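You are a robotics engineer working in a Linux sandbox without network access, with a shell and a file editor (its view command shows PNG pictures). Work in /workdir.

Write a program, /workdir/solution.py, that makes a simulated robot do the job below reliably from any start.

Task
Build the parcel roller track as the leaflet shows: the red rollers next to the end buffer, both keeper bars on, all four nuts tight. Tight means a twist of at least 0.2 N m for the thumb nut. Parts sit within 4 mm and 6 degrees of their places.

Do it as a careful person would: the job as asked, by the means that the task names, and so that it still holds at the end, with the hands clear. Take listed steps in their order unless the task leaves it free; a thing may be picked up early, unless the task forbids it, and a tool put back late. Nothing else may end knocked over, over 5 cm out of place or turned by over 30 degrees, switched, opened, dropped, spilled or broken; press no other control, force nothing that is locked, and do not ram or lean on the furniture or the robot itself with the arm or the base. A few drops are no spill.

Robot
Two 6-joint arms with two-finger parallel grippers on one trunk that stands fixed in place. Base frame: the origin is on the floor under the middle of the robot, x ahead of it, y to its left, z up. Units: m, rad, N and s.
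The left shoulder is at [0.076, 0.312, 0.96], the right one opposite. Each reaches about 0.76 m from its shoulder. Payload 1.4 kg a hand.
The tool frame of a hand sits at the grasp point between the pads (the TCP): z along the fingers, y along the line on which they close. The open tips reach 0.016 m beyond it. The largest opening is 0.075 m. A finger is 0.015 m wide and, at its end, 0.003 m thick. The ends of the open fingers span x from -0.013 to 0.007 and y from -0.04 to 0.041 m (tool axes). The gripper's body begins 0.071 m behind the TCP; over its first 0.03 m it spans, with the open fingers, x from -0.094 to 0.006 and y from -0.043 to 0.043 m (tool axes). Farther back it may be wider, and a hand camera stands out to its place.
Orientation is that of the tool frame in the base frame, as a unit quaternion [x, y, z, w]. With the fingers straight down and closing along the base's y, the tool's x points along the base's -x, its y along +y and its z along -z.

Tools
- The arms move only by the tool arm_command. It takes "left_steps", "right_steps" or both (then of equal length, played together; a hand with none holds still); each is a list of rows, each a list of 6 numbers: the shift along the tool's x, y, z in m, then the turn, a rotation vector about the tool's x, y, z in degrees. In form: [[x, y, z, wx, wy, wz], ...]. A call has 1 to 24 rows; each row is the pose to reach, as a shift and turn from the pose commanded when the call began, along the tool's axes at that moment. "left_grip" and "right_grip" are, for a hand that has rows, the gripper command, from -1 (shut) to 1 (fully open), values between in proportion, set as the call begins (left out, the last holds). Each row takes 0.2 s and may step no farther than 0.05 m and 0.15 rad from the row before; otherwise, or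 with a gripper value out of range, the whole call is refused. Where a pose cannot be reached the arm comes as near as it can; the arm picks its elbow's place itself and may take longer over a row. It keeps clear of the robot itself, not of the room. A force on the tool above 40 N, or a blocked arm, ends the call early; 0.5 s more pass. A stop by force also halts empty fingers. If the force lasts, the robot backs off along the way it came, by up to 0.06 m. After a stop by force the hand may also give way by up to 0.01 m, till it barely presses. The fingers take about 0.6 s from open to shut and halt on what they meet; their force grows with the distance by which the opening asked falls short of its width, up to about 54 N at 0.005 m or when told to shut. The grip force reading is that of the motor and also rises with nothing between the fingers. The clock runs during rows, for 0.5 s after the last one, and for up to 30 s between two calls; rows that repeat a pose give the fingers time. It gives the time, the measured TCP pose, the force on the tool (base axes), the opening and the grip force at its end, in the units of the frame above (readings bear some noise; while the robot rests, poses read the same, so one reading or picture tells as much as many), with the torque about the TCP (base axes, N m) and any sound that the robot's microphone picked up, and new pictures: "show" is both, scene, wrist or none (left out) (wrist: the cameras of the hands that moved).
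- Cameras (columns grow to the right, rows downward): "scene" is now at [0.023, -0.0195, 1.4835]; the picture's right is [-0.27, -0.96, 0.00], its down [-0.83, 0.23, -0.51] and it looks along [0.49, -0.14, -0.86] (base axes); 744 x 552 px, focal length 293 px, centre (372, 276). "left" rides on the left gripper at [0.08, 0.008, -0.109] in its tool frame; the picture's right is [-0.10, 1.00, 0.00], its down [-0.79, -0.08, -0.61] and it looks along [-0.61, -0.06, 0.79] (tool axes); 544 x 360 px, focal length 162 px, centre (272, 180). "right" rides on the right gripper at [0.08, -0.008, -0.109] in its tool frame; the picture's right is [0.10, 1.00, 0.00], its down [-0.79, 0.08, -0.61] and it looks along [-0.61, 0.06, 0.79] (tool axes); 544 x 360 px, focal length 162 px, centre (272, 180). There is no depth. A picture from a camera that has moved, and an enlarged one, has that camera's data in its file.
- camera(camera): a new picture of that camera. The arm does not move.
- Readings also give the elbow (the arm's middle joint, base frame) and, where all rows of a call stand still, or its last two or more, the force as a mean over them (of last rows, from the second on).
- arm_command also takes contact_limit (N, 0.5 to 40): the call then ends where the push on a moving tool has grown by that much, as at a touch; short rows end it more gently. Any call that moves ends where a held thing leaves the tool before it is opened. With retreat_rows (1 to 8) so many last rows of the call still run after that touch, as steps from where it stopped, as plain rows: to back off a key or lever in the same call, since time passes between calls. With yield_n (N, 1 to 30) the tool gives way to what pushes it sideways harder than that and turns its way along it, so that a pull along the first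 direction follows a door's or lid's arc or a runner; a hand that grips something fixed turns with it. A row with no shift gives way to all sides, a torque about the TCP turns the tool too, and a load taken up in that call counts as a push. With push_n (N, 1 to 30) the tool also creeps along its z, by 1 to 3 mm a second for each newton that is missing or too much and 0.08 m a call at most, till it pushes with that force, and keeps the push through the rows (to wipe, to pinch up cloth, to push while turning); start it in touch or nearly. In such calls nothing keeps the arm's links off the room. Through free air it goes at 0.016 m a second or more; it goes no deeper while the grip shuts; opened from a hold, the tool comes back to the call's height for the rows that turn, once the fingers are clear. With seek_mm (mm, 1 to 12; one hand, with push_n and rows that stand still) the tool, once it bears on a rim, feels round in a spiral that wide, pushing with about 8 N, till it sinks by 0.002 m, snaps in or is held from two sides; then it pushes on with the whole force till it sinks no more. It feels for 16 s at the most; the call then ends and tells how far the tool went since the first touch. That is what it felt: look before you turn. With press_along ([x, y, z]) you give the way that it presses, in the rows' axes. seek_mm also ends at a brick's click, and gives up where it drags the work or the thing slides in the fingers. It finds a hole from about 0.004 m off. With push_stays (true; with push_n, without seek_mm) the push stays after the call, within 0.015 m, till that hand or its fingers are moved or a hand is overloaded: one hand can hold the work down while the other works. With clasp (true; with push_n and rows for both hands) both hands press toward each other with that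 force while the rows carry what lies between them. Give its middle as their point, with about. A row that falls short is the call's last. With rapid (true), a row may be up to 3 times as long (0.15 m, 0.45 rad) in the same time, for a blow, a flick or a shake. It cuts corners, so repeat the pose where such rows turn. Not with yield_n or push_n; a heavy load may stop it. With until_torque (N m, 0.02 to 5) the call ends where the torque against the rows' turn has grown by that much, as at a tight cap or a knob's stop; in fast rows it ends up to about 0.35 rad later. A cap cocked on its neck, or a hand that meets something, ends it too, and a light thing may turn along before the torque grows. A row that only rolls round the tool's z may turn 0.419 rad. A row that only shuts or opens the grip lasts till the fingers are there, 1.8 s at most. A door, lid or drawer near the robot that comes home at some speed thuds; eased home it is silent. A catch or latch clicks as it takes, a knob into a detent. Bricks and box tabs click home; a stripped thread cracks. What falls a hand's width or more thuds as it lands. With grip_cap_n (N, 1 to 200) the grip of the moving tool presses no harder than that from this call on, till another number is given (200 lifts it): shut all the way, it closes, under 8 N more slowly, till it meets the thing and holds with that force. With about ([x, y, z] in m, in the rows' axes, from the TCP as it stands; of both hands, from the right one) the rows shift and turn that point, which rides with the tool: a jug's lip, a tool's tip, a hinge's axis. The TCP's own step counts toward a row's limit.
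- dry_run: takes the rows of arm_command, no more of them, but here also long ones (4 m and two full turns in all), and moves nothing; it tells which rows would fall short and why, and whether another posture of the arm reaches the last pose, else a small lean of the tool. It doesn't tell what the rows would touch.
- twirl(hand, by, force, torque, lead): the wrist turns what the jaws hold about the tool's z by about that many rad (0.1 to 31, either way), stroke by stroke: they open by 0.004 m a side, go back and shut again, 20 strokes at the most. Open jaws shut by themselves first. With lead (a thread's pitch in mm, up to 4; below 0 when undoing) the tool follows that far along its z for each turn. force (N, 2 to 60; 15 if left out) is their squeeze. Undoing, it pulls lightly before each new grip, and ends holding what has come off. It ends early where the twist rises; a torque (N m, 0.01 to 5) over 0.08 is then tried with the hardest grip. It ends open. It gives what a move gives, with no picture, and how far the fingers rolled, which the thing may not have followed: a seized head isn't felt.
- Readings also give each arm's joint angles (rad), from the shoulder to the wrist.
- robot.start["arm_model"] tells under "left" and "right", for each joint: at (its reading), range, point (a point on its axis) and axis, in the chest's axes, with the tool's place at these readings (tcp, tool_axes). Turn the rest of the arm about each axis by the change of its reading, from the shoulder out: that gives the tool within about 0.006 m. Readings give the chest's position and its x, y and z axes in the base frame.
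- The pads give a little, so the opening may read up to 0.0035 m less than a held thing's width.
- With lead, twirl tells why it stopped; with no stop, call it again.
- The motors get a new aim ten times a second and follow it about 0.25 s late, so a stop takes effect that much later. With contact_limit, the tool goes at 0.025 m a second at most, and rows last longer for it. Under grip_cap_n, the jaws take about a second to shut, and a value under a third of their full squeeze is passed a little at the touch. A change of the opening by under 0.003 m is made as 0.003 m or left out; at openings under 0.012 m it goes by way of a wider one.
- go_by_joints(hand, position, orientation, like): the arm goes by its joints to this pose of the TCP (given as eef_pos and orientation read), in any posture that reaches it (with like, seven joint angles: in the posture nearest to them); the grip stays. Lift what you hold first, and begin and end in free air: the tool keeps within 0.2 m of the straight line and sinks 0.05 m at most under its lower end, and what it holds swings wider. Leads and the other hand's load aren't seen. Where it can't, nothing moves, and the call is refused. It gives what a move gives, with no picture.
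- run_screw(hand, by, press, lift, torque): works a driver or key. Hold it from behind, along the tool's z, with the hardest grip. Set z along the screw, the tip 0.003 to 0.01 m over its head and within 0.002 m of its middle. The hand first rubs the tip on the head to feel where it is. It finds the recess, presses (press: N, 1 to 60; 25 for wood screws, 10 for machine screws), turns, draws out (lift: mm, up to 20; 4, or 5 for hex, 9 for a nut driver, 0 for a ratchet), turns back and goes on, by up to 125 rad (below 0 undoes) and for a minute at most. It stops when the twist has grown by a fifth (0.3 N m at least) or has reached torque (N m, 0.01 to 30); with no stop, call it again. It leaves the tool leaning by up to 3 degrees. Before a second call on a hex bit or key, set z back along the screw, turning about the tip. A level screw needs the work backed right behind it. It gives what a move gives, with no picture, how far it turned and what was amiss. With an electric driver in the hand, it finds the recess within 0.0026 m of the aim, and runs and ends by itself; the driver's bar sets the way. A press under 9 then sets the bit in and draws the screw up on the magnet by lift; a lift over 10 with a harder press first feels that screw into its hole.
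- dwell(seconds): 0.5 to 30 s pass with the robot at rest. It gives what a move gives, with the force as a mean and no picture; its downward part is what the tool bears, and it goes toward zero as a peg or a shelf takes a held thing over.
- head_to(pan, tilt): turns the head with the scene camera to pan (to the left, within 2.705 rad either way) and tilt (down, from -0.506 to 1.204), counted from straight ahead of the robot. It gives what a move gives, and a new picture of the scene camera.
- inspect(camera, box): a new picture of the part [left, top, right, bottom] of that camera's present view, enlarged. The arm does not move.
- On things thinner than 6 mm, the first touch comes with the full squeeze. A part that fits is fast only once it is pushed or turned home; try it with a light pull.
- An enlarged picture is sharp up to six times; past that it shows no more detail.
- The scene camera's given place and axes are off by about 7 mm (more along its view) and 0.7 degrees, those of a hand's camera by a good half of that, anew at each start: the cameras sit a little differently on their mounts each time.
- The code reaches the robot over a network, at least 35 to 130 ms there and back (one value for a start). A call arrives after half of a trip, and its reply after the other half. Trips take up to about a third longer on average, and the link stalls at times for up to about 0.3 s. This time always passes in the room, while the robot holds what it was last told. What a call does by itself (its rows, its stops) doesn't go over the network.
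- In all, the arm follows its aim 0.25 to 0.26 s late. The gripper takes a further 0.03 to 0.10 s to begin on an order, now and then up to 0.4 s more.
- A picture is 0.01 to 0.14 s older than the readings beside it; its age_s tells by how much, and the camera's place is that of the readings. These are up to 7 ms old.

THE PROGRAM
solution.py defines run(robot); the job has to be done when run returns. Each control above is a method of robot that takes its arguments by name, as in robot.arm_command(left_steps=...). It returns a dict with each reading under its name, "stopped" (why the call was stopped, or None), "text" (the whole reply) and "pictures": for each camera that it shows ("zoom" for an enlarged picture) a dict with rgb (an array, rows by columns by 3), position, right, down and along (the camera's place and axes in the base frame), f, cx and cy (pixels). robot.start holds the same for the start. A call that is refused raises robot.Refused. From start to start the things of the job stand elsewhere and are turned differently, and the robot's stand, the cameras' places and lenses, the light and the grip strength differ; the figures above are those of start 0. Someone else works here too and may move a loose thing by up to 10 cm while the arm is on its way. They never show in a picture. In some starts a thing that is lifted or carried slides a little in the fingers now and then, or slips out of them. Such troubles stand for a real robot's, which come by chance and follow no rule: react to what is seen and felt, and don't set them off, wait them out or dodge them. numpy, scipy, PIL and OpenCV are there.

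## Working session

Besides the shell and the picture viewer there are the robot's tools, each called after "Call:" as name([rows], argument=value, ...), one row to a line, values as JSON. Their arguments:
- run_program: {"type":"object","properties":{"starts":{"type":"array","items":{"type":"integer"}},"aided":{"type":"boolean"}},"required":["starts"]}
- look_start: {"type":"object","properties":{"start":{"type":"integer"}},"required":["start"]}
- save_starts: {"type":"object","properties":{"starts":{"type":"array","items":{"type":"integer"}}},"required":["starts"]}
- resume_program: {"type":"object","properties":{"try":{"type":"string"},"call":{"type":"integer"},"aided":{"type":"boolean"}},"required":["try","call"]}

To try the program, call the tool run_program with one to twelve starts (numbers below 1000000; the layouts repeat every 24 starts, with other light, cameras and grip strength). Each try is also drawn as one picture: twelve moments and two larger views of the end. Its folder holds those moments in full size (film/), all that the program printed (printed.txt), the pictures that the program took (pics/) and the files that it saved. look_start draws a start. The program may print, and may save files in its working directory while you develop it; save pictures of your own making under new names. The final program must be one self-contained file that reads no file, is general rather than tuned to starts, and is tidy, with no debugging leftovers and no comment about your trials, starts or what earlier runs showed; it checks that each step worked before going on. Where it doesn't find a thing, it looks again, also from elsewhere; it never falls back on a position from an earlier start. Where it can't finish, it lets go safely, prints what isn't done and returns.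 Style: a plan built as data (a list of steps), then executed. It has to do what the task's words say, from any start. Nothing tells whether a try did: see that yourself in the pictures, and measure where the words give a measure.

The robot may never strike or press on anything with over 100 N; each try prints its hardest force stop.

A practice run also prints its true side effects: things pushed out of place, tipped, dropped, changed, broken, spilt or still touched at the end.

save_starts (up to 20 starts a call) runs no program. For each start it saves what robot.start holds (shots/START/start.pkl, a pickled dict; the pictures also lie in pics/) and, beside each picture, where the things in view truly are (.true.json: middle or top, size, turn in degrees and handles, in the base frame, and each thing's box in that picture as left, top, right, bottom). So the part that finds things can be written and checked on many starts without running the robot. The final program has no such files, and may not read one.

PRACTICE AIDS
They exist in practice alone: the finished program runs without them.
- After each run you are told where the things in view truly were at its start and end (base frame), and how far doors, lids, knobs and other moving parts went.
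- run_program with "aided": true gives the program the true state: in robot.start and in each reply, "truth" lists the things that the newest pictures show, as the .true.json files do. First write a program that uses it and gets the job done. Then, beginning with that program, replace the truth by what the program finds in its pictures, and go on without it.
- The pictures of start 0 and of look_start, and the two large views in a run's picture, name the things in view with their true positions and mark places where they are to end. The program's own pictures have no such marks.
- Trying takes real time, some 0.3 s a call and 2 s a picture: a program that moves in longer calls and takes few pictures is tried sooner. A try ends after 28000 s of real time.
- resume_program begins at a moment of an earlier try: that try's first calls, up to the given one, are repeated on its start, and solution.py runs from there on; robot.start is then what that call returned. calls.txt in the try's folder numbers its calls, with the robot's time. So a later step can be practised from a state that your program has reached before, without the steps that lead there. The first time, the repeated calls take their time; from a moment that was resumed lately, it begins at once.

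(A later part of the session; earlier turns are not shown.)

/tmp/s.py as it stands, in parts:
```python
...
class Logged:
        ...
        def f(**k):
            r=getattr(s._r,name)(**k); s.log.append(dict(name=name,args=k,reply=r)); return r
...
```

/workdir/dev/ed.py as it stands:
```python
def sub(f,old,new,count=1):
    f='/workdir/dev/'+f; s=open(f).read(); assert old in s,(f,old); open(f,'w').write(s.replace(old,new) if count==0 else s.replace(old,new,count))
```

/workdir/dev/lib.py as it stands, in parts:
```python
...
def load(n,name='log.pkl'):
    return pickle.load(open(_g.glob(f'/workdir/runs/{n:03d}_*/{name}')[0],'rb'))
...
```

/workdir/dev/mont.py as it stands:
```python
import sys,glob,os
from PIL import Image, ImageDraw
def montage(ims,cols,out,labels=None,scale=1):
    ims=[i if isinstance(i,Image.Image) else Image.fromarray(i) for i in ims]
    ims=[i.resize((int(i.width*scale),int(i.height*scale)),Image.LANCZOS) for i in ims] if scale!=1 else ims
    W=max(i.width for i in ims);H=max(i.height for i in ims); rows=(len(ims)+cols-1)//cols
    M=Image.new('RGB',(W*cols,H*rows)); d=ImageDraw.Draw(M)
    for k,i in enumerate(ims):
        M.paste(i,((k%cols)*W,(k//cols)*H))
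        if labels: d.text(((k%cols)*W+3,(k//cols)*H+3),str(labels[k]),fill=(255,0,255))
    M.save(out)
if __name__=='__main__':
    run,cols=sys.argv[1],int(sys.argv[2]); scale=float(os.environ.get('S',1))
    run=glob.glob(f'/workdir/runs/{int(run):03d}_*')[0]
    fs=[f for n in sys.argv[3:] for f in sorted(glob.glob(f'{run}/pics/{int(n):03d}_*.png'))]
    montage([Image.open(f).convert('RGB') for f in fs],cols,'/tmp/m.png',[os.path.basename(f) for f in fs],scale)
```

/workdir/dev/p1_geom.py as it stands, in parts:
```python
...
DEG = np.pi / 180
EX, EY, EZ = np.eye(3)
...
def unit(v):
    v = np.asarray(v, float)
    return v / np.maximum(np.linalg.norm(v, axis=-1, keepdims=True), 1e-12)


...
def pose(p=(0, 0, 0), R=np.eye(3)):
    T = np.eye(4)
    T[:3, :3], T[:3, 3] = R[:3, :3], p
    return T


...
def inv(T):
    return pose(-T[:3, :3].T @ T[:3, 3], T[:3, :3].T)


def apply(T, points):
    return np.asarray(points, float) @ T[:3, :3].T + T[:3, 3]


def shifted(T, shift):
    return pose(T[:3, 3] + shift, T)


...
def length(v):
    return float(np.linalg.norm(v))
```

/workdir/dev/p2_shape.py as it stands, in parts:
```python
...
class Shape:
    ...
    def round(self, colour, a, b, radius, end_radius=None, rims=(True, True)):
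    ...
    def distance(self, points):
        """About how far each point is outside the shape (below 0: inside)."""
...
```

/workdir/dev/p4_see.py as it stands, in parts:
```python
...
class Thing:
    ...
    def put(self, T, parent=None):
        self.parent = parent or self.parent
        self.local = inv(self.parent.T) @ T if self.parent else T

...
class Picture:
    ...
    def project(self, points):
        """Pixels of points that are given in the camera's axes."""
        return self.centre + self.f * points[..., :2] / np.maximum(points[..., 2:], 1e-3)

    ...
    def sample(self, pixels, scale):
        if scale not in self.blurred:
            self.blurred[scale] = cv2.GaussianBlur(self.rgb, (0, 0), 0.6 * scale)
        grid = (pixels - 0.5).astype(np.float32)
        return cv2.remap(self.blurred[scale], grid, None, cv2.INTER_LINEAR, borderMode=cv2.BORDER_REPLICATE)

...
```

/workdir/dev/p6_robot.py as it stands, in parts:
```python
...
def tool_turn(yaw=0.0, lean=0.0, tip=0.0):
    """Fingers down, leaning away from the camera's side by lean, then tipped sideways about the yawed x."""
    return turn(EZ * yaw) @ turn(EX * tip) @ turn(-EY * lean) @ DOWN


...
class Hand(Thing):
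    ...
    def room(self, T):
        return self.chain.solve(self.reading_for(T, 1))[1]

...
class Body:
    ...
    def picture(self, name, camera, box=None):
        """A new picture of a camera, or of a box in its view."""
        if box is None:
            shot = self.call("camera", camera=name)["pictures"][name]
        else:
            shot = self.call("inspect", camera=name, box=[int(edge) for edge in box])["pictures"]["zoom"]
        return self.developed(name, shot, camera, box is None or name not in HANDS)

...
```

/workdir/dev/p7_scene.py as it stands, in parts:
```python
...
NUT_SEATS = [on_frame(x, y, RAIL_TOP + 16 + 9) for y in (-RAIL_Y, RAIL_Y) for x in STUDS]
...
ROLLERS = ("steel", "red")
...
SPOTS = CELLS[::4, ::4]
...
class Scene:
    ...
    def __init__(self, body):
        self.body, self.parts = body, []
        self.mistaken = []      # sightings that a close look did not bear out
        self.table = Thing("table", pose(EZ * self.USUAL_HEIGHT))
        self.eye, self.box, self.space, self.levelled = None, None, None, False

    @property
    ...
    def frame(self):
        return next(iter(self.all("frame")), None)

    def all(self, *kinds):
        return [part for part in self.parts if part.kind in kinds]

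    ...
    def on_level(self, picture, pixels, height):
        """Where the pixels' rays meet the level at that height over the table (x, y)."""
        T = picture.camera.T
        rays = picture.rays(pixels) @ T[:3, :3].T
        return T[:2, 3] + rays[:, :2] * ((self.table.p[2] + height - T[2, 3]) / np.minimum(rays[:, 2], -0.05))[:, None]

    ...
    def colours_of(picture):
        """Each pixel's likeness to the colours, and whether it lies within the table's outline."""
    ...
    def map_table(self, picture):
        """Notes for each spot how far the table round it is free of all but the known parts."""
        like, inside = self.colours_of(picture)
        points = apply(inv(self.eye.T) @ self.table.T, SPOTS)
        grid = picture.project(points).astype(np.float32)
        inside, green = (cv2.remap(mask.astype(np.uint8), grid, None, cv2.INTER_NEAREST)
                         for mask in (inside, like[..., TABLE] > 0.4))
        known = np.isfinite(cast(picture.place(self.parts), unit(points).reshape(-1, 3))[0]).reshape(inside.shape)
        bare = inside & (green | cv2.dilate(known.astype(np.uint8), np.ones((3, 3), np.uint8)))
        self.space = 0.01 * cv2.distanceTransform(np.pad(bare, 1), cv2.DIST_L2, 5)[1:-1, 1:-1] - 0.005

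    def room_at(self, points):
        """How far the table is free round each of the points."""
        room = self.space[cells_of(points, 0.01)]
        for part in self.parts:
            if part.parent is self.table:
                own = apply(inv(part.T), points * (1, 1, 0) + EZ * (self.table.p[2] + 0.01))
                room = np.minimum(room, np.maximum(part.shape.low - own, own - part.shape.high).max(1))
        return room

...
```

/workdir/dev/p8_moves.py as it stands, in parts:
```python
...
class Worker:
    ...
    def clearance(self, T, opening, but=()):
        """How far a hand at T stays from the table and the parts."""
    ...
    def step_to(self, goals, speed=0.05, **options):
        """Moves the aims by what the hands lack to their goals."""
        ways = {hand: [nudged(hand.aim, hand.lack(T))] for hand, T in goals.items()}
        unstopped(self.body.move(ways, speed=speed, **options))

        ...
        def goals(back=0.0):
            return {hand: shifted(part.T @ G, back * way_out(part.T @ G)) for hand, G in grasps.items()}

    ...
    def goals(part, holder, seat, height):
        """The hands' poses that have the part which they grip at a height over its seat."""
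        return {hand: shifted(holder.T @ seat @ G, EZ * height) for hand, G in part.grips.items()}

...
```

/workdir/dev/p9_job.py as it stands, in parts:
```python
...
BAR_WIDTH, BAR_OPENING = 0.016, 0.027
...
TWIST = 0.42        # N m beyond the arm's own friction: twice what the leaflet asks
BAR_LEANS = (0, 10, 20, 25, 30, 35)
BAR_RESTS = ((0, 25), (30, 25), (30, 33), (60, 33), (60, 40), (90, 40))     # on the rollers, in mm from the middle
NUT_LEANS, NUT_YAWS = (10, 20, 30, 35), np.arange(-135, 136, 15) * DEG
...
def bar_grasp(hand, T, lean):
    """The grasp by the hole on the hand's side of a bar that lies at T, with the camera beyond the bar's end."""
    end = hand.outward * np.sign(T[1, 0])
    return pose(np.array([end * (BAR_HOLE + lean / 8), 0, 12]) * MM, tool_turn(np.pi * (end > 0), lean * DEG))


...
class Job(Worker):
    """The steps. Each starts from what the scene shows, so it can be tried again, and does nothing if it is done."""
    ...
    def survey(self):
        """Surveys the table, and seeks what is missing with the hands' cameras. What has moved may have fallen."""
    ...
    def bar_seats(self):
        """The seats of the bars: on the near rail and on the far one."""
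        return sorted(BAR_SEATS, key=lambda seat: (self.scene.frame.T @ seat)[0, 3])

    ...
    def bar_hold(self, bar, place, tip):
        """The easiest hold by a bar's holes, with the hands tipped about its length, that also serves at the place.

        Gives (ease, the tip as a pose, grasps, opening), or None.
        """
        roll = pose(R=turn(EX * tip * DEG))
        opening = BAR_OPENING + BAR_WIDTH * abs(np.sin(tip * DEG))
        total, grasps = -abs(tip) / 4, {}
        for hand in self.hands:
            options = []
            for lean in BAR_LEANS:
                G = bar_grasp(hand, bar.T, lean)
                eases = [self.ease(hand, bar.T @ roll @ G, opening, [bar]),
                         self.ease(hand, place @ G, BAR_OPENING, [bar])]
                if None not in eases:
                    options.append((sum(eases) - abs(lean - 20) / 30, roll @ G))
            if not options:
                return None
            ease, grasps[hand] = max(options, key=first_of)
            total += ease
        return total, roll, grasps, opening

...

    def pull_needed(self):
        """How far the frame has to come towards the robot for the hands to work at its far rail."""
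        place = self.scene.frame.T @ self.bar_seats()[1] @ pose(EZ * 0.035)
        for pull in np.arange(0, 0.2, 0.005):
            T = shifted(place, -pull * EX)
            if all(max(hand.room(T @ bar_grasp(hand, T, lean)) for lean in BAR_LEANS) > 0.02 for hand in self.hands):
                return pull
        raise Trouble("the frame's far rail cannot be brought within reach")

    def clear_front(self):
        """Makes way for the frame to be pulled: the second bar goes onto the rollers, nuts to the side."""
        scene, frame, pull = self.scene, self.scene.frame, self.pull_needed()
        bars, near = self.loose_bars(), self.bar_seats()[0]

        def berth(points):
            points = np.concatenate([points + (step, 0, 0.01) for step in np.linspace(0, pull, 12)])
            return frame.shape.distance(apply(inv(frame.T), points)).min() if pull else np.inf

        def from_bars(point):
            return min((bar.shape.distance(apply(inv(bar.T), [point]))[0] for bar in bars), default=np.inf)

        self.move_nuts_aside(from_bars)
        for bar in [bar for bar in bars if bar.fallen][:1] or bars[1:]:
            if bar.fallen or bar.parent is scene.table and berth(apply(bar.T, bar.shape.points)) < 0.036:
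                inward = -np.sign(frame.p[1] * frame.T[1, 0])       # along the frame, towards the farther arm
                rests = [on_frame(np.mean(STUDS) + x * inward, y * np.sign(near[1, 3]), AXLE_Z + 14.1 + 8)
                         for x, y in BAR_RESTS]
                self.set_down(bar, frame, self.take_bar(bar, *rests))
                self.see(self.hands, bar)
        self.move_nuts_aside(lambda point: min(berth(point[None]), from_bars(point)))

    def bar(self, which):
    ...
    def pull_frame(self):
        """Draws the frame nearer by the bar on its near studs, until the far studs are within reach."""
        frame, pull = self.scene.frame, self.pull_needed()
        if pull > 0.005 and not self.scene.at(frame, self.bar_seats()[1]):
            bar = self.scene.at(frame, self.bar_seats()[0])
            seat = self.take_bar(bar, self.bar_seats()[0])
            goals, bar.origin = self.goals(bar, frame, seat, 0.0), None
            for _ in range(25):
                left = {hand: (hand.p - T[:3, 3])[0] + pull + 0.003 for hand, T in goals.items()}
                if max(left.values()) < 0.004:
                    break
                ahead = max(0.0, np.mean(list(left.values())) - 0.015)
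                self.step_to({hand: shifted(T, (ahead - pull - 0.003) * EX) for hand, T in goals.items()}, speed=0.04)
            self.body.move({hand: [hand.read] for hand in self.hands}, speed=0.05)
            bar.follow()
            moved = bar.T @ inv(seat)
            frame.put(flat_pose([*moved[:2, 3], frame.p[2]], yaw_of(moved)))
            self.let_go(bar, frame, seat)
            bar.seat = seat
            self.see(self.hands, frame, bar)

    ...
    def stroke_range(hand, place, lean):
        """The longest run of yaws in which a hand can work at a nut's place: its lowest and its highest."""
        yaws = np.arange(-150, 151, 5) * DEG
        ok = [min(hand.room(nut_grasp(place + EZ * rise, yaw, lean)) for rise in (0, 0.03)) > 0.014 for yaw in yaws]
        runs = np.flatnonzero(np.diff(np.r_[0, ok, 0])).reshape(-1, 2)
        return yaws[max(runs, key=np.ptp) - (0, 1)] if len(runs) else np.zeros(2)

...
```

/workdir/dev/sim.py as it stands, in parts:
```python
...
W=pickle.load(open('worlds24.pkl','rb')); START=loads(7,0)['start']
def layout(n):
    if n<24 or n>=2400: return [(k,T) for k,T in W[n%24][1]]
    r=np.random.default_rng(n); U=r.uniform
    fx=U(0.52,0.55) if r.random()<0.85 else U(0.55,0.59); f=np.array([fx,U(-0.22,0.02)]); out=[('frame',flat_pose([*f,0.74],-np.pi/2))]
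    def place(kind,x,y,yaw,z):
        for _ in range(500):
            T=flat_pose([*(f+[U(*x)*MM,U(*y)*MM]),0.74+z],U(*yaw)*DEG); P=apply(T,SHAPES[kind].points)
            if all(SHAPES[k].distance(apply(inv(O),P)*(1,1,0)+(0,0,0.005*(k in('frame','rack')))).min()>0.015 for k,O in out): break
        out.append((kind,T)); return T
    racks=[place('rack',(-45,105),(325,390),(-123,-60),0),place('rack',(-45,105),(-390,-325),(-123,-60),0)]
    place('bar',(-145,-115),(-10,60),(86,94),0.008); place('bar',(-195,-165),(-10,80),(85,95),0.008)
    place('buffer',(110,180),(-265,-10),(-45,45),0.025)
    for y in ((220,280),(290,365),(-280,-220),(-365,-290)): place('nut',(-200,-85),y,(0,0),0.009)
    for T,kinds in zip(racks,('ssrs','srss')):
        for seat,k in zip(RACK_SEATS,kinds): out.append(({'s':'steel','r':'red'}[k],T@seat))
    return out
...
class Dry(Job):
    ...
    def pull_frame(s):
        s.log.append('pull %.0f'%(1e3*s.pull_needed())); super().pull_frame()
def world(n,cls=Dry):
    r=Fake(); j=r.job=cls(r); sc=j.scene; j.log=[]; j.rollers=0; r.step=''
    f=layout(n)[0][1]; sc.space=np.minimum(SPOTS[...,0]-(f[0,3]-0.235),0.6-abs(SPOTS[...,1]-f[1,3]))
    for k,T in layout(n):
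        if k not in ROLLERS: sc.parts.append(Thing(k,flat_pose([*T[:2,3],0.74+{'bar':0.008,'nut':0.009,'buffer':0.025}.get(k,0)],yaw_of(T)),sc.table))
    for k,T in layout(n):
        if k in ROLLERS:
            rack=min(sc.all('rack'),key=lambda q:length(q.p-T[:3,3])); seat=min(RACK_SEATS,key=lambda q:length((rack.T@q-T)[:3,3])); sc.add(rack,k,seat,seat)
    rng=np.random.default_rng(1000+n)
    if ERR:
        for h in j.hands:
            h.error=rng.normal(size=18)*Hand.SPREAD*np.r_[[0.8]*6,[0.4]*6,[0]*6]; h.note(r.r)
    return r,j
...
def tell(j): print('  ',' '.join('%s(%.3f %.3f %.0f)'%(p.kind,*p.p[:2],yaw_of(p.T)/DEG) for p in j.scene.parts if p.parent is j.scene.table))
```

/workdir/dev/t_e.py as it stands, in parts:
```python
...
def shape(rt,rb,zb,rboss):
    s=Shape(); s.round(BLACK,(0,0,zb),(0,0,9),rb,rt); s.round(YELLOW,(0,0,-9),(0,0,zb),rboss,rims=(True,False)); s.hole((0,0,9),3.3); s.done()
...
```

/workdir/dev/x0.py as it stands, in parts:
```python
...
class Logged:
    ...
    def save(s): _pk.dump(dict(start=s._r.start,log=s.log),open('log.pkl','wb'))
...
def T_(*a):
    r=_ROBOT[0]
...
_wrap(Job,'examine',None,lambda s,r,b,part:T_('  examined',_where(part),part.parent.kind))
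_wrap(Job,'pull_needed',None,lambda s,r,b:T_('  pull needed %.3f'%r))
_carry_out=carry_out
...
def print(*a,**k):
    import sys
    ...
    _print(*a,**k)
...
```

```bash
cd /workdir/dev && export OMP_NUM_THREADS=1 OPENBLAS_NUM_THREADS=1; cat > t_tmp.py <<'E'
import sys; sys.argv=['x','[]']
exec(open('sim.py').read())
r,j=world(16); tell(j)
sc=j.scene; f=sc.frame; T0=f.T; L=j.hands[0]
for dy in (0,0.02,0.04):
  for pull in (0.1,0.11,0.12,0.13,0.14,0.15):
    f.put(shifted(T0,-pull*EX+dy*EY))
    T=f.T@j.bar_seats()[1]@pose(EZ*0.035)
    seat=max(NUT_SEATS,key=lambda s:(f.T@s)[:2,3].sum()); place=(f.T@seat)[:3,3]
    print(dy,pull,[(l,round(L.room(T@bar_grasp(L,T,l))*1e3),round(j.clearance(f.T@j.bar_seats()[1]@bar_grasp(L,T,l),BAR_OPENING)*1e3)) for l in (30,35,40,45)],[(l,round(np.ptp(j.stroke_range(L,place,l))/DEG)) for l in (30,35)],[(l,round(np.ptp(j.stroke_range(j.hands[1],place,l))/DEG)) for l in (30,35)])
sp=W[16][2]
ys=SPOTS[0,:,1]; 
for y in (0.1,0.0,-0.2,-0.4):
    k=np.argmin(abs(ys-y)); print(y,[(round(SPOTS[i,k,0],2),round(float(sp[i,k]),3)) for i in range(12,22)])
E
python3 t_tmp.py
```

```text
   frame(0.588 -0.209 -90) rack(0.657 -0.573 -109) rack(0.563 0.175 -98) bar(0.476 -0.192 89) bar(0.406 -0.205 90) buffer(0.736 -0.366 -155) nut(0.487 -0.578 130) nut(0.501 -0.507 131) nut(0.390 0.059 2) nut(0.463 0.041 1)
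0 0.1 [(30, -26, 6), (35, -15, 6), (40, -5, 6), (45, 4, 6)] [(30, 25), (35, 70)] [(30, 50), (35, 80)]
0 0.11 [(30, -17, 6), (35, -6, 6), (40, 4, 6), (45, 14, 6)] [(30, 55), (35, 85)] [(30, 70), (35, 95)]
0 0.12 [(30, -8, 6), (35, 3, 6), (40, 13, 6), (45, 23, 6)] [(30, 75), (35, 95)] [(30, 85), (35, 105)]
0 0.13 [(30, 1, 6), (35, 12, 6), (40, 22, 6), (45, 32, 6)] [(30, 85), (35, 105)] [(30, 100), (35, 115)]
0 0.14 [(30, 10, 6), (35, 21, 6), (40, 31, 6), (45, 42, 6)] [(30, 100), (35, 115)] [(30, 115), (35, 125)]
0 0.15 [(30, 19, 6), (35, 30, 6), (40, 41, 6), (45, 51, 6)] [(30, 110), (35, 120)] [(30, 125), (35, 135)]
0.02 0.1 [(30, -18, 6), (35, -9, 6), (40, 1, 6), (45, 10, 6)] [(30, 60), (35, 90)] [(30, 15), (35, 70)]
0.02 0.11 [(30, -9, 6), (35, 1, 6), (40, 10, 6), (45, 19, 6)] [(30, 70), (35, 100)] [(30, 45), (35, 85)]
0.02 0.12 [(30, 0, 6), (35, 10, 6), (40, 19, 6), (45, 29, 6)] [(30, 90), (35, 110)] [(30, 65), (35, 95)]
0.02 0.13 [(30, 9, 6), (35, 19, 6), (40, 29, 6), (45, 38, 6)] [(30, 100), (35, 115)] [(30, 85), (35, 105)]
0.02 0.14 [(30, 18, 6), (35, 28, 6), (40, 38, 6), (45, 48, 6)] [(30, 115), (35, 125)] [(30, 95), (35, 110)]
0.02 0.15 [(30, 27, 6), (35, 37, 6), (40, 47, 6), (45, 57, 6)] [(30, 125), (35, 135)] [(30, 110), (35, 120)]
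0.04 0.1 [(30, -11, 6), (35, -2, 6), (40, 6, 6), (45, 14, 6)] [(30, 75), (35, 95)] [(30, 0), (35, 50)]
0.04 0.11 [(30, -2, 6), (35, 7, 6), (40, 16, 6), (45, 24, 6)] [(30, 90), (35, 105)] [(30, 0), (35, 65)]
0.04 0.12 [(30, 7, 6), (35, 16, 6), (40, 25, 6), (45, 33, 6)] [(30, 105), (35, 120)] [(30, 40), (35, 80)]
0.04 0.13 [(30, 16, 6), (35, 26, 6), (40, 34, 6), (45, 43, 6)] [(30, 120), (35, 130)] [(30, 60), (35, 90)]
0.04 0.14 [(30, 25, 6), (35, 35, 6), (40, 44, 6), (45, 53, 6)] [(30, 130), (35, 130)] [(30, 80), (35, 100)]
0.04 0.15 [(30, 34, 6), (35, 44, 6), (40, 53, 6), (45, 62, 6)] [(30, 140), (35, 140)] [(30, 90), (35, 110)]
0.1 [(np.float64(0.32), -0.005), (np.float64(0.33), -0.005), (np.float64(0.34), -0.005), (np.float64(0.35), -0.005), (np.float64(0.36), -0.005), (np.float64(0.37), 0.005), (np.float64(0.38), 0.015), (np.float64(0.39), 0.025), (np.float64(0.4), 0.035), (np.float64(0.41), 0.045)]
0.0 [(np.float64(0.32), -0.005), (np.float64(0.33), -0.005), (np.float64(0.34), -0.005), (np.float64(0.35), -0.005), (np.float64(0.36), -0.005), (np.float64(0.37), 0.005), (np.float64(0.38), 0.015), (np.float64(0.39), 0.025), (np.float64(0.4), 0.035), (np.float64(0.41), 0.045)]
-0.2 [(np.float64(0.32), -0.005), (np.float64(0.33), -0.005), (np.float64(0.34), -0.005), (np.float64(0.35), -0.005), (np.float64(0.36), 0.005), (np.float64(0.37), 0.015), (np.float64(0.38), 0.025), (np.float64(0.39), 0.035), (np.float64(0.4), 0.045), (np.float64(0.41), 0.055)]
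-0.4 [(np.float64(0.32), -0.005), (np.float64(0.33), -0.005), (np.float64(0.34), -0.005), (np.float64(0.35), -0.005), (np.float64(0.36), 0.005), (np.float64(0.37), 0.015), (np.float64(0.38), 0.025), (np.float64(0.39), 0.035), (np.float64(0.4), 0.045), (np.float64(0.41), 0.055)]
```

View /workdir/runs/049_start16/pics/003_zoom.png

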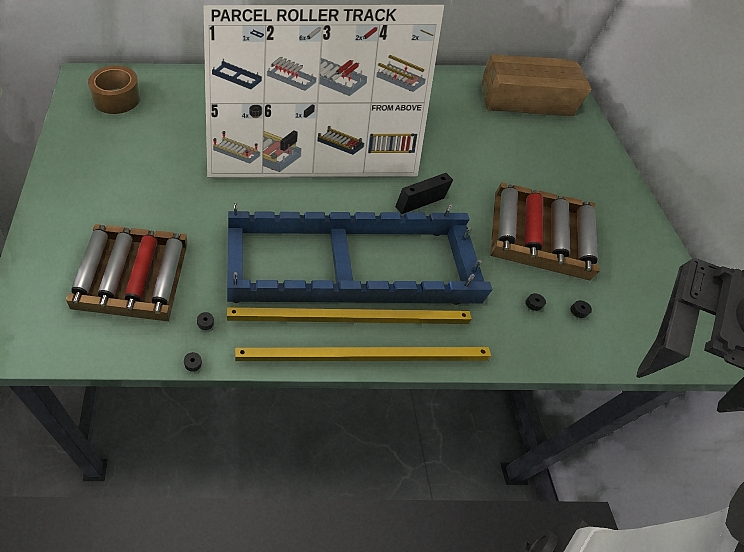

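```bash
cd /workdir/dev && export OMP_NUM_THREADS=1 OPENBLAS_NUM_THREADS=1; cat > t_edge.py <<'E'
from lib import *
import json
from PIL import Image
def surveyed(s,run=49):
    d=f'/workdir/runs/{run:03d}_start{s}/pics/'
    def shot(n): return dict(json.load(open(d+n+'.json')),rgb=np.array(Image.open(d+n+'.png')))
    class R:
        start=pickle.load(open(f'/workdir/shots/{s%24}/start.pkl','rb'))
        def head_to(s,**k): return dict(pictures=dict(scene=shot('002_scene')))
        def inspect(s,**k): return dict(pictures=dict(zoom=shot('003_zoom')))
    j=Job(R()); sc=j.scene
    for h in j.hands: h.local=pose((0.25,0.47*h.outward,0.99),tool_turn(0.5*h.outward,0.2))
    sc.survey(); return j,j.body.picture('scene',sc.eye,sc.box)
if __name__=='__main__':
  for s,run in ((16,49),(17,49),(22,49),(14,49),(129,47)):
    j,pic=surveyed(s,run); sc=j.scene; f=sc.frame.p
    xs=np.arange(-0.25,-0.205,0.002)
    for dy in (0.2,-0.2):
        P=np.array([f+(x,dy,0) for x in xs]); px=pic.project(apply(inv(sc.eye.T),P))
        print(s,dy,' '.join('%d:%d'%(round(x*1e3),g) for x,g in zip(xs,pic.sample(px[None],1)[0][:,1])))
E
python3 t_edge.py; python3 - <<'E'
from PIL import Image
a=Image.open('/workdir/runs/049_start16/pics/003_zoom.png').crop((215,265,505,400)).resize((1450,675),Image.LANCZOS); a.save('/tmp/m.png')
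E
```

```text
16 0.2 -250:43 -248:42 -246:42 -244:44 -242:46 -240:45 -238:45 -236:47 -234:47 -232:47 -230:48 -228:47 -226:46 -224:73 -222:124 -220:134 -218:132 -216:131 -214:129 -212:126 -210:125 -208:123 -206:121
16 -0.2 -250:27 -248:27 -246:27 -244:25 -242:23 -240:22 -238:43 -236:63 -234:65 -232:63 -230:65 -228:68 -226:98 -224:115 -222:112 -220:111 -218:111 -216:110 -214:111 -212:110 -210:110 -208:110 -206:110
17 0.2 -250:55 -248:56 -246:56 -244:55 -242:55 -240:55 -238:56 -236:58 -234:60 -232:61 -230:69 -228:116 -226:155 -224:161 -222:160 -220:158 -218:158 -216:158 -214:156 -212:153 -210:150 -208:146 -206:144
17 -0.2 -250:38 -248:38 -246:38 -244:39 -242:40 -240:40 -238:39 -236:39 -234:37 -232:48 -230:70 -228:76 -226:74 -224:78 -222:107 -220:139 -218:145 -216:144 -214:143 -212:143 -210:142 -208:138 -206:136
22 0.2 -250:56 -248:57 -246:57 -244:59 -242:59 -240:56 -238:54 -236:56 -234:54 -232:53 -230:54 -228:57 -226:80 -224:123 -222:146 -220:150 -218:145 -216:140 -214:135 -212:126 -210:118 -208:114 -206:111
22 -0.2 -250:38 -248:39 -246:40 -244:39 -242:39 -240:39 -238:38 -236:48 -234:64 -232:67 -230:67 -228:74 -226:108 -224:134 -222:139 -220:139 -218:139 -216:138 -214:138 -212:141 -210:141 -208:138 -206:137
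14 0.2 -250:43 -248:46 -246:45 -244:43 -242:43 -240:42 -238:44 -236:45 -234:42 -232:41 -230:41 -228:42 -226:84 -224:127 -222:131 -220:130 -218:129 -216:131 -214:132 -212:132 -210:132 -208:131 -206:131
14 -0.2 -250:28 -248:28 -246:28 -244:28 -242:29 -240:30 -238:32 -236:31 -234:41 -232:52 -230:53 -228:52 -226:53 -224:80 -222:106 -220:107 -218:107 -216:109 -214:110 -212:110 -210:109 -208:109 -206:108
129 0.2 -250:46 -248:46 -246:45 -244:45 -242:45 -240:46 -238:46 -236:44 -234:43 -232:44 -230:44 -228:58 -226:103 -224:130 -222:132 -220:131 -218:129 -216:129 -214:130 -212:128 -210:126 -208:123 -206:122
129 -0.2 -250:26 -248:26 -246:27 -244:28 -242:27 -240:27 -238:27 -236:26 -234:31 -232:56 -230:61 -228:61 -226:64 -224:81 -222:114 -220:121 -218:120 -216:119 -214:119 -212:119 -210:118 -208:117 -206:117
```

View /tmp/m.png

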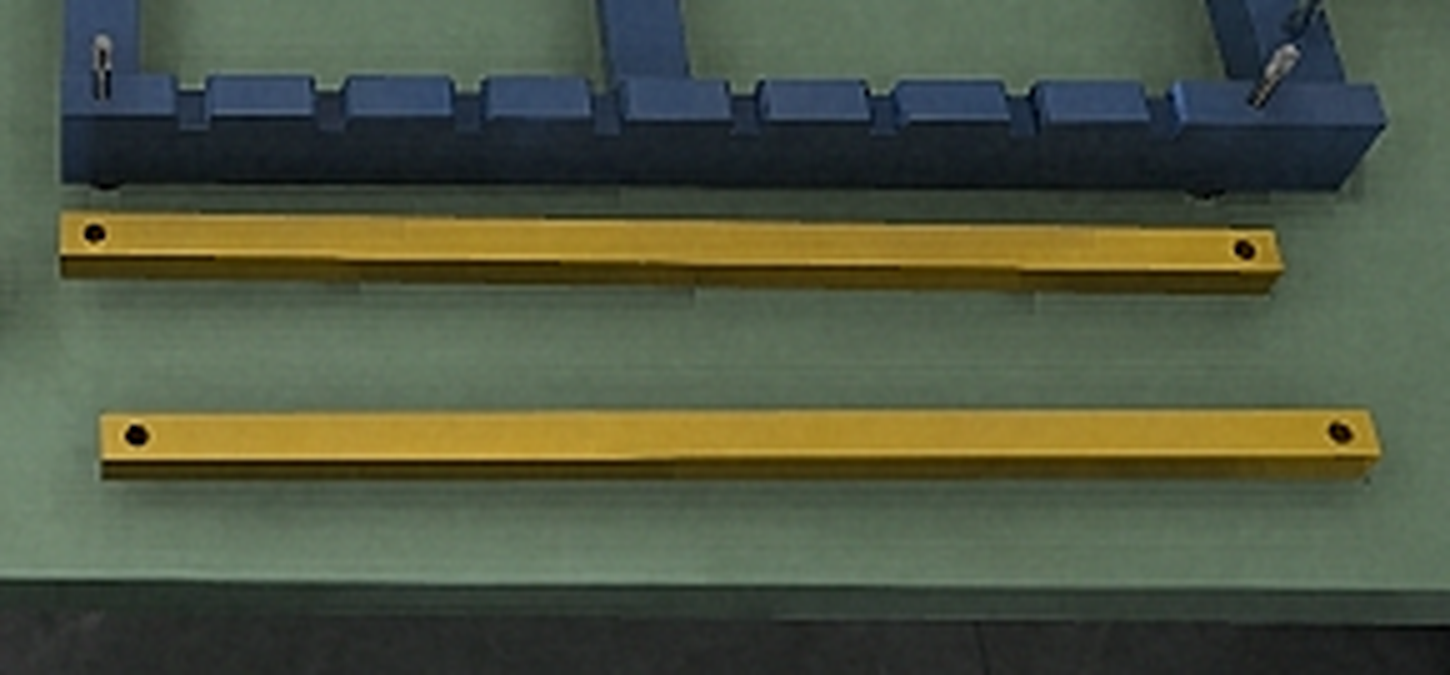

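```bash
cd /workdir/dev && export OMP_NUM_THREADS=1 OPENBLAS_NUM_THREADS=1; cat > e_tmp.py <<'E'
from ed import sub
f='p7_scene.py'
sub(f,'''        self.eye, self.box, self.space, self.levelled = None, None, None, False
''','''        self.eye, self.box, self.levelled = None, None, False
        self.space, self.outline = None, None
''')
sub(f,'''        """Notes for each spot how far the table round it is free of all but the known parts."""
        like, inside = self.colours_of(picture)
''','''        """Notes the table's outline, and for each spot how far the table round it is free of all but known parts."""
        like, inside = self.colours_of(picture)
        corners = cv2.convexHull(cv2.findNonZero(inside.astype(np.uint8)))[:, 0]
        self.outline = self.on_level(picture, corners + 0.5, 0.0).astype(np.float32)
''')
sub(f,'''    def room_at(self, points):''','''    def from_edge(self, points):
        """How far within the table's outline the outermost of the points is."""
        return min(cv2.pointPolygonTest(self.outline, (float(x), float(y)), True) for x, y, _ in points)

    def room_at(self, points):''')
f='p9_job.py'
s=open(f).read(); a=s.index('    def pull_needed'); b=s.index('    def clear_front')
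s=s[:a]+'''    def pull_needed(self):
        """The frame's shift that lets the hands work at its far rail: towards the robot, then along the table's edge."""
        scene, frame, pull = self.scene, self.scene.frame, np.zeros(3)
        place = frame.T @ self.bar_seats()[1] @ pose(EZ * 0.035)
        feet, body = apply(frame.T, [seat[:3, 3] for seat in NUT_SEATS]), apply(frame.T, frame.shape.points)
        for _ in range(40):
            T = shifted(place, pull)
            rooms = [(max(hand.room(T @ bar_grasp(hand, T, lean)) for lean in BAR_LEANS), hand) for hand in self.hands]
            room, hand = min(rooms, key=first_of)
            nearer, aside = pull - 0.005 * EX, pull + 0.005 * hand.outward * EY
            if room > 0.02:
                break
            if scene.from_edge(feet + nearer) > 0.024:
                pull = nearer
            elif all(rack.shape.distance(apply(inv(rack.T), body + aside)).min() > 0.01 for rack in scene.all("rack")):
                pull = aside
        return pull

'''+s[b:]
open(f,'w').write(s)
sub(f,'''            points = np.concatenate([points + (step, 0, 0.01) for step in np.linspace(0, pull, 12)])
            return frame.shape.distance(apply(inv(frame.T), points)).min() if pull else np.inf
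''','''            points = np.concatenate([points + 0.01 * EZ - share * pull for share in np.linspace(0, 1, 12)])
            return frame.shape.distance(apply(inv(frame.T), points)).min() if pull.any() else np.inf
''')
sub(f,'''        if pull > 0.005 and not''','''        if length(pull) > 0.006 and not''')
sub(f,'''            for _ in range(25):
                left = {hand: (hand.p - T[:3, 3])[0] + pull + 0.003 for hand, T in goals.items()}
                if max(left.values()) < 0.004:
                    break
                ahead = max(0.0, np.mean(list(left.values())) - 0.015)
                self.step_to({hand: shifted(T, (ahead - pull - 0.003) * EX) for hand, T in goals.items()}, speed=0.04)
''','''            for _ in range(25):
                gone = [(hand.p - T[:3, 3]) @ unit(pull) for hand, T in goals.items()]
                if min(gone) > length(pull) - 0.001:
                    break
                shift = unit(pull) * min(np.mean(gone) + 0.015, length(pull) + 0.003)
                self.step_to({hand: shifted(T, shift) for hand, T in goals.items()}, speed=0.04)
''')
sub(f,'''            for lean in BAR_LEANS:
                G = bar_grasp(hand, bar.T, lean)''','''            for lean in BAR_LEANS + AWKWARD_BAR_LEANS:
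                G = bar_grasp(hand, bar.T, lean)''')
sub(f,'''options.append((sum(eases) - abs(lean - 20) / 30, roll @ G))''','''options.append((sum(eases) - abs(lean - 20) / 30 - max(0, lean - BAR_LEANS[-1]) / 2, roll @ G))''')
sub(f,'''BAR_LEANS = (0, 10, 20, 25, 30, 35)
''','''BAR_LEANS, AWKWARD_BAR_LEANS = (0, 10, 20, 25, 30, 35), (40, 45)
''')
sub('x0.py',"T_('  pull needed %.3f'%r)","T_('  pull needed',r)")
sub('sim.py',"s.log.append('pull %.0f'%(1e3*s.pull_needed()))","s.log.append('pull %.0f,%.0f'%tuple(1e3*s.pull_needed()[:2]))")
sub('sim.py',"    for k,T in layout(n):\n        if k not in ROLLERS","    sc.outline=np.float32([f[:2,3]+(x,y) for x,y in ((-0.225,-0.6),(-0.225,0.6),(0.6,0.6),(0.6,-0.6))])\n    for k,T in layout(n):\n        if k not in ROLLERS")
sub('sim.py',"place('rack',(-45,105),(325,390),(-123,-60),0),place('rack',(-45,105),(-390,-325),(-123,-60),0)","place('rack',(-45,140),(320,390),(-125,-55),0),place('rack',(-45,140),(-390,-320),(-125,-55),0)")
sub('sim.py',"place('bar',(-145,-115),(-10,60),(86,94),0.008); place('bar',(-195,-165),(-10,80),(85,95),0.008)","place('bar',(-145,-105),(-45,105),(85,95),0.008); place('bar',(-198,-160),(-45,105),(84,96),0.008)")
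sub('sim.py',"place('buffer',(110,180),(-265,-10),(-45,45),0.025)","place('buffer',(110,185),(-300,-10),(-45,45),0.025)")
sub('sim.py',"place('nut',(-200,-85),y,(0,0),0.009)","place('nut',(-200,-40),y,(0,0),0.009)")
E
python3 e_tmp.py; awk 'length>120 {print FILENAME": "FNR": "$0}' p[0-9a]_*.py; cat > t_tmp.py <<'E'
from t_edge import *
for s,run in [(s,49) for s in range(12,24)]+[(s,47) for s in (96,*range(120,131))]:
    j,pic=surveyed(s,run); sc=j.scene; f=sc.frame
    print(s,[round(sc.from_edge(apply(f.T,[q[:3,3]]))*1e3) for q in NUT_SEATS],j.pull_needed())
E
(ERR=1 python3 sim.py "[2400+24*k+16 for k in range(10)]" > /tmp/simA.txt &) ; python3 t_tmp.py; sleep 100; cat /tmp/simA.txt | cut -c1-300
```

```text
p9_job.py: 262:         """Takes a bar in both hands, for an early one of the seats that is easy to reach. Gives that, turned to suit."""
p9_job.py: 280:         """The frame's shift that lets the hands work at its far rail: towards the robot, then along the table's edge."""
12 [160, 159, 310, 309] [-0.05  0.    0.  ]
13 [159, 158, 309, 308] [-0.05  0.    0.  ]
14 [155, 153, 305, 303] [-0.08  0.    0.  ]
15 [151, 151, 301, 301] [-0.055  0.     0.   ]
16 [155, 159, 305, 309] [-0.13   0.025  0.   ]
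17 [154, 157, 304, 307] [-0.085  0.     0.   ]
18 [157, 153, 307, 303] [-0.04  0.    0.  ]
19 [158, 157, 308, 307] [-0.055  0.     0.   ]
20 [159, 158, 309, 308] [-0.07  0.    0.  ]
21 [158, 157, 308, 307] [-0.045  0.     0.   ]
22 [155, 157, 305, 307] [-0.07  0.    0.  ]
23 [155, 152, 305, 302] [-0.06  0.    0.  ]
96 [156, 153, 306, 303] [-0.055  0.     0.   ]
120 [151, 151, 301, 301] [-0.05  0.    0.  ]
121 [159, 156, 309, 306] [-0.065  0.     0.   ]
122 [158, 158, 308, 308] [-0.05  0.    0.  ]
123 [152, 152, 302, 302] [-0.065  0.     0.   ]
124 [158, 155, 308, 305] [-0.06  0.    0.  ]
125 [153, 155, 303, 305] [-0.035  0.     0.   ]
126 [158, 155, 308, 305] [-0.055  0.     0.   ]
127 [159, 159, 309, 309] [-0.045  0.     0.   ]
128 [161, 159, 311, 309] [-0.085  0.     0.   ]
129 [154, 156, 304, 306] [-0.09  0.    0.  ]
130 [150, 150, 300, 300] [-0.055  0.     0.   ]
2416 0.588 -0.209 rollers 10 bar -0:-35,0:0 n n bar 8:-35,-8:0 pull -120,60 bar 0:-35,0:-20 bar 0:-35,0:-20 n l10/180 n r10/180 n l35/125 n r10/180 buffer 44:-20 | 24s tight: thumb4=9 
2440 0.588 -0.209 rollers 9 bar -0:-35,0:0 n n bar 8:-35,-8:0 pull -120,75 bar 0:-35,0:-20 bar 0:-35,0:-20 n l10/180 n r10/180 n l35/130 n r20/180 buffer 48:-20 | 23s tight: red r=2 steel5=6 
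2464 0.588 -0.209 rollers 10 bar -0:-35,0:0 n n bar 8:-35,-8:0 pull -120,35 bar 0:-35,0:-20 bar 0:-35,0:-20 n l10/180 n r10/180 n l35/120 n r10/180 buffer 44:-20 | 28s tight:  
2488 0.588 -0.209 rollers 10 bar -0:-35,0:0 n n bar 8:-35,-8:0 pull -120,70 bar 0:-35,0:-20 bar 0:-35,0:-20 n l10/180 n r10/180 n l35/130 n r10/180 buffer 44:-20 | 28s tight: steel5=12 thumb4=7 
2512 0.588 -0.209 rollers 10 bar -0:-35,0:0 n bar 8:-35,-8:0 pull -120,20 bar 0:-30,0:-20 bar 0:-35,0:0 n l10/180 n r10/180 n n l35/120 n r20/180 buffer -56:-0 | 33s tight: steel5=14 
```

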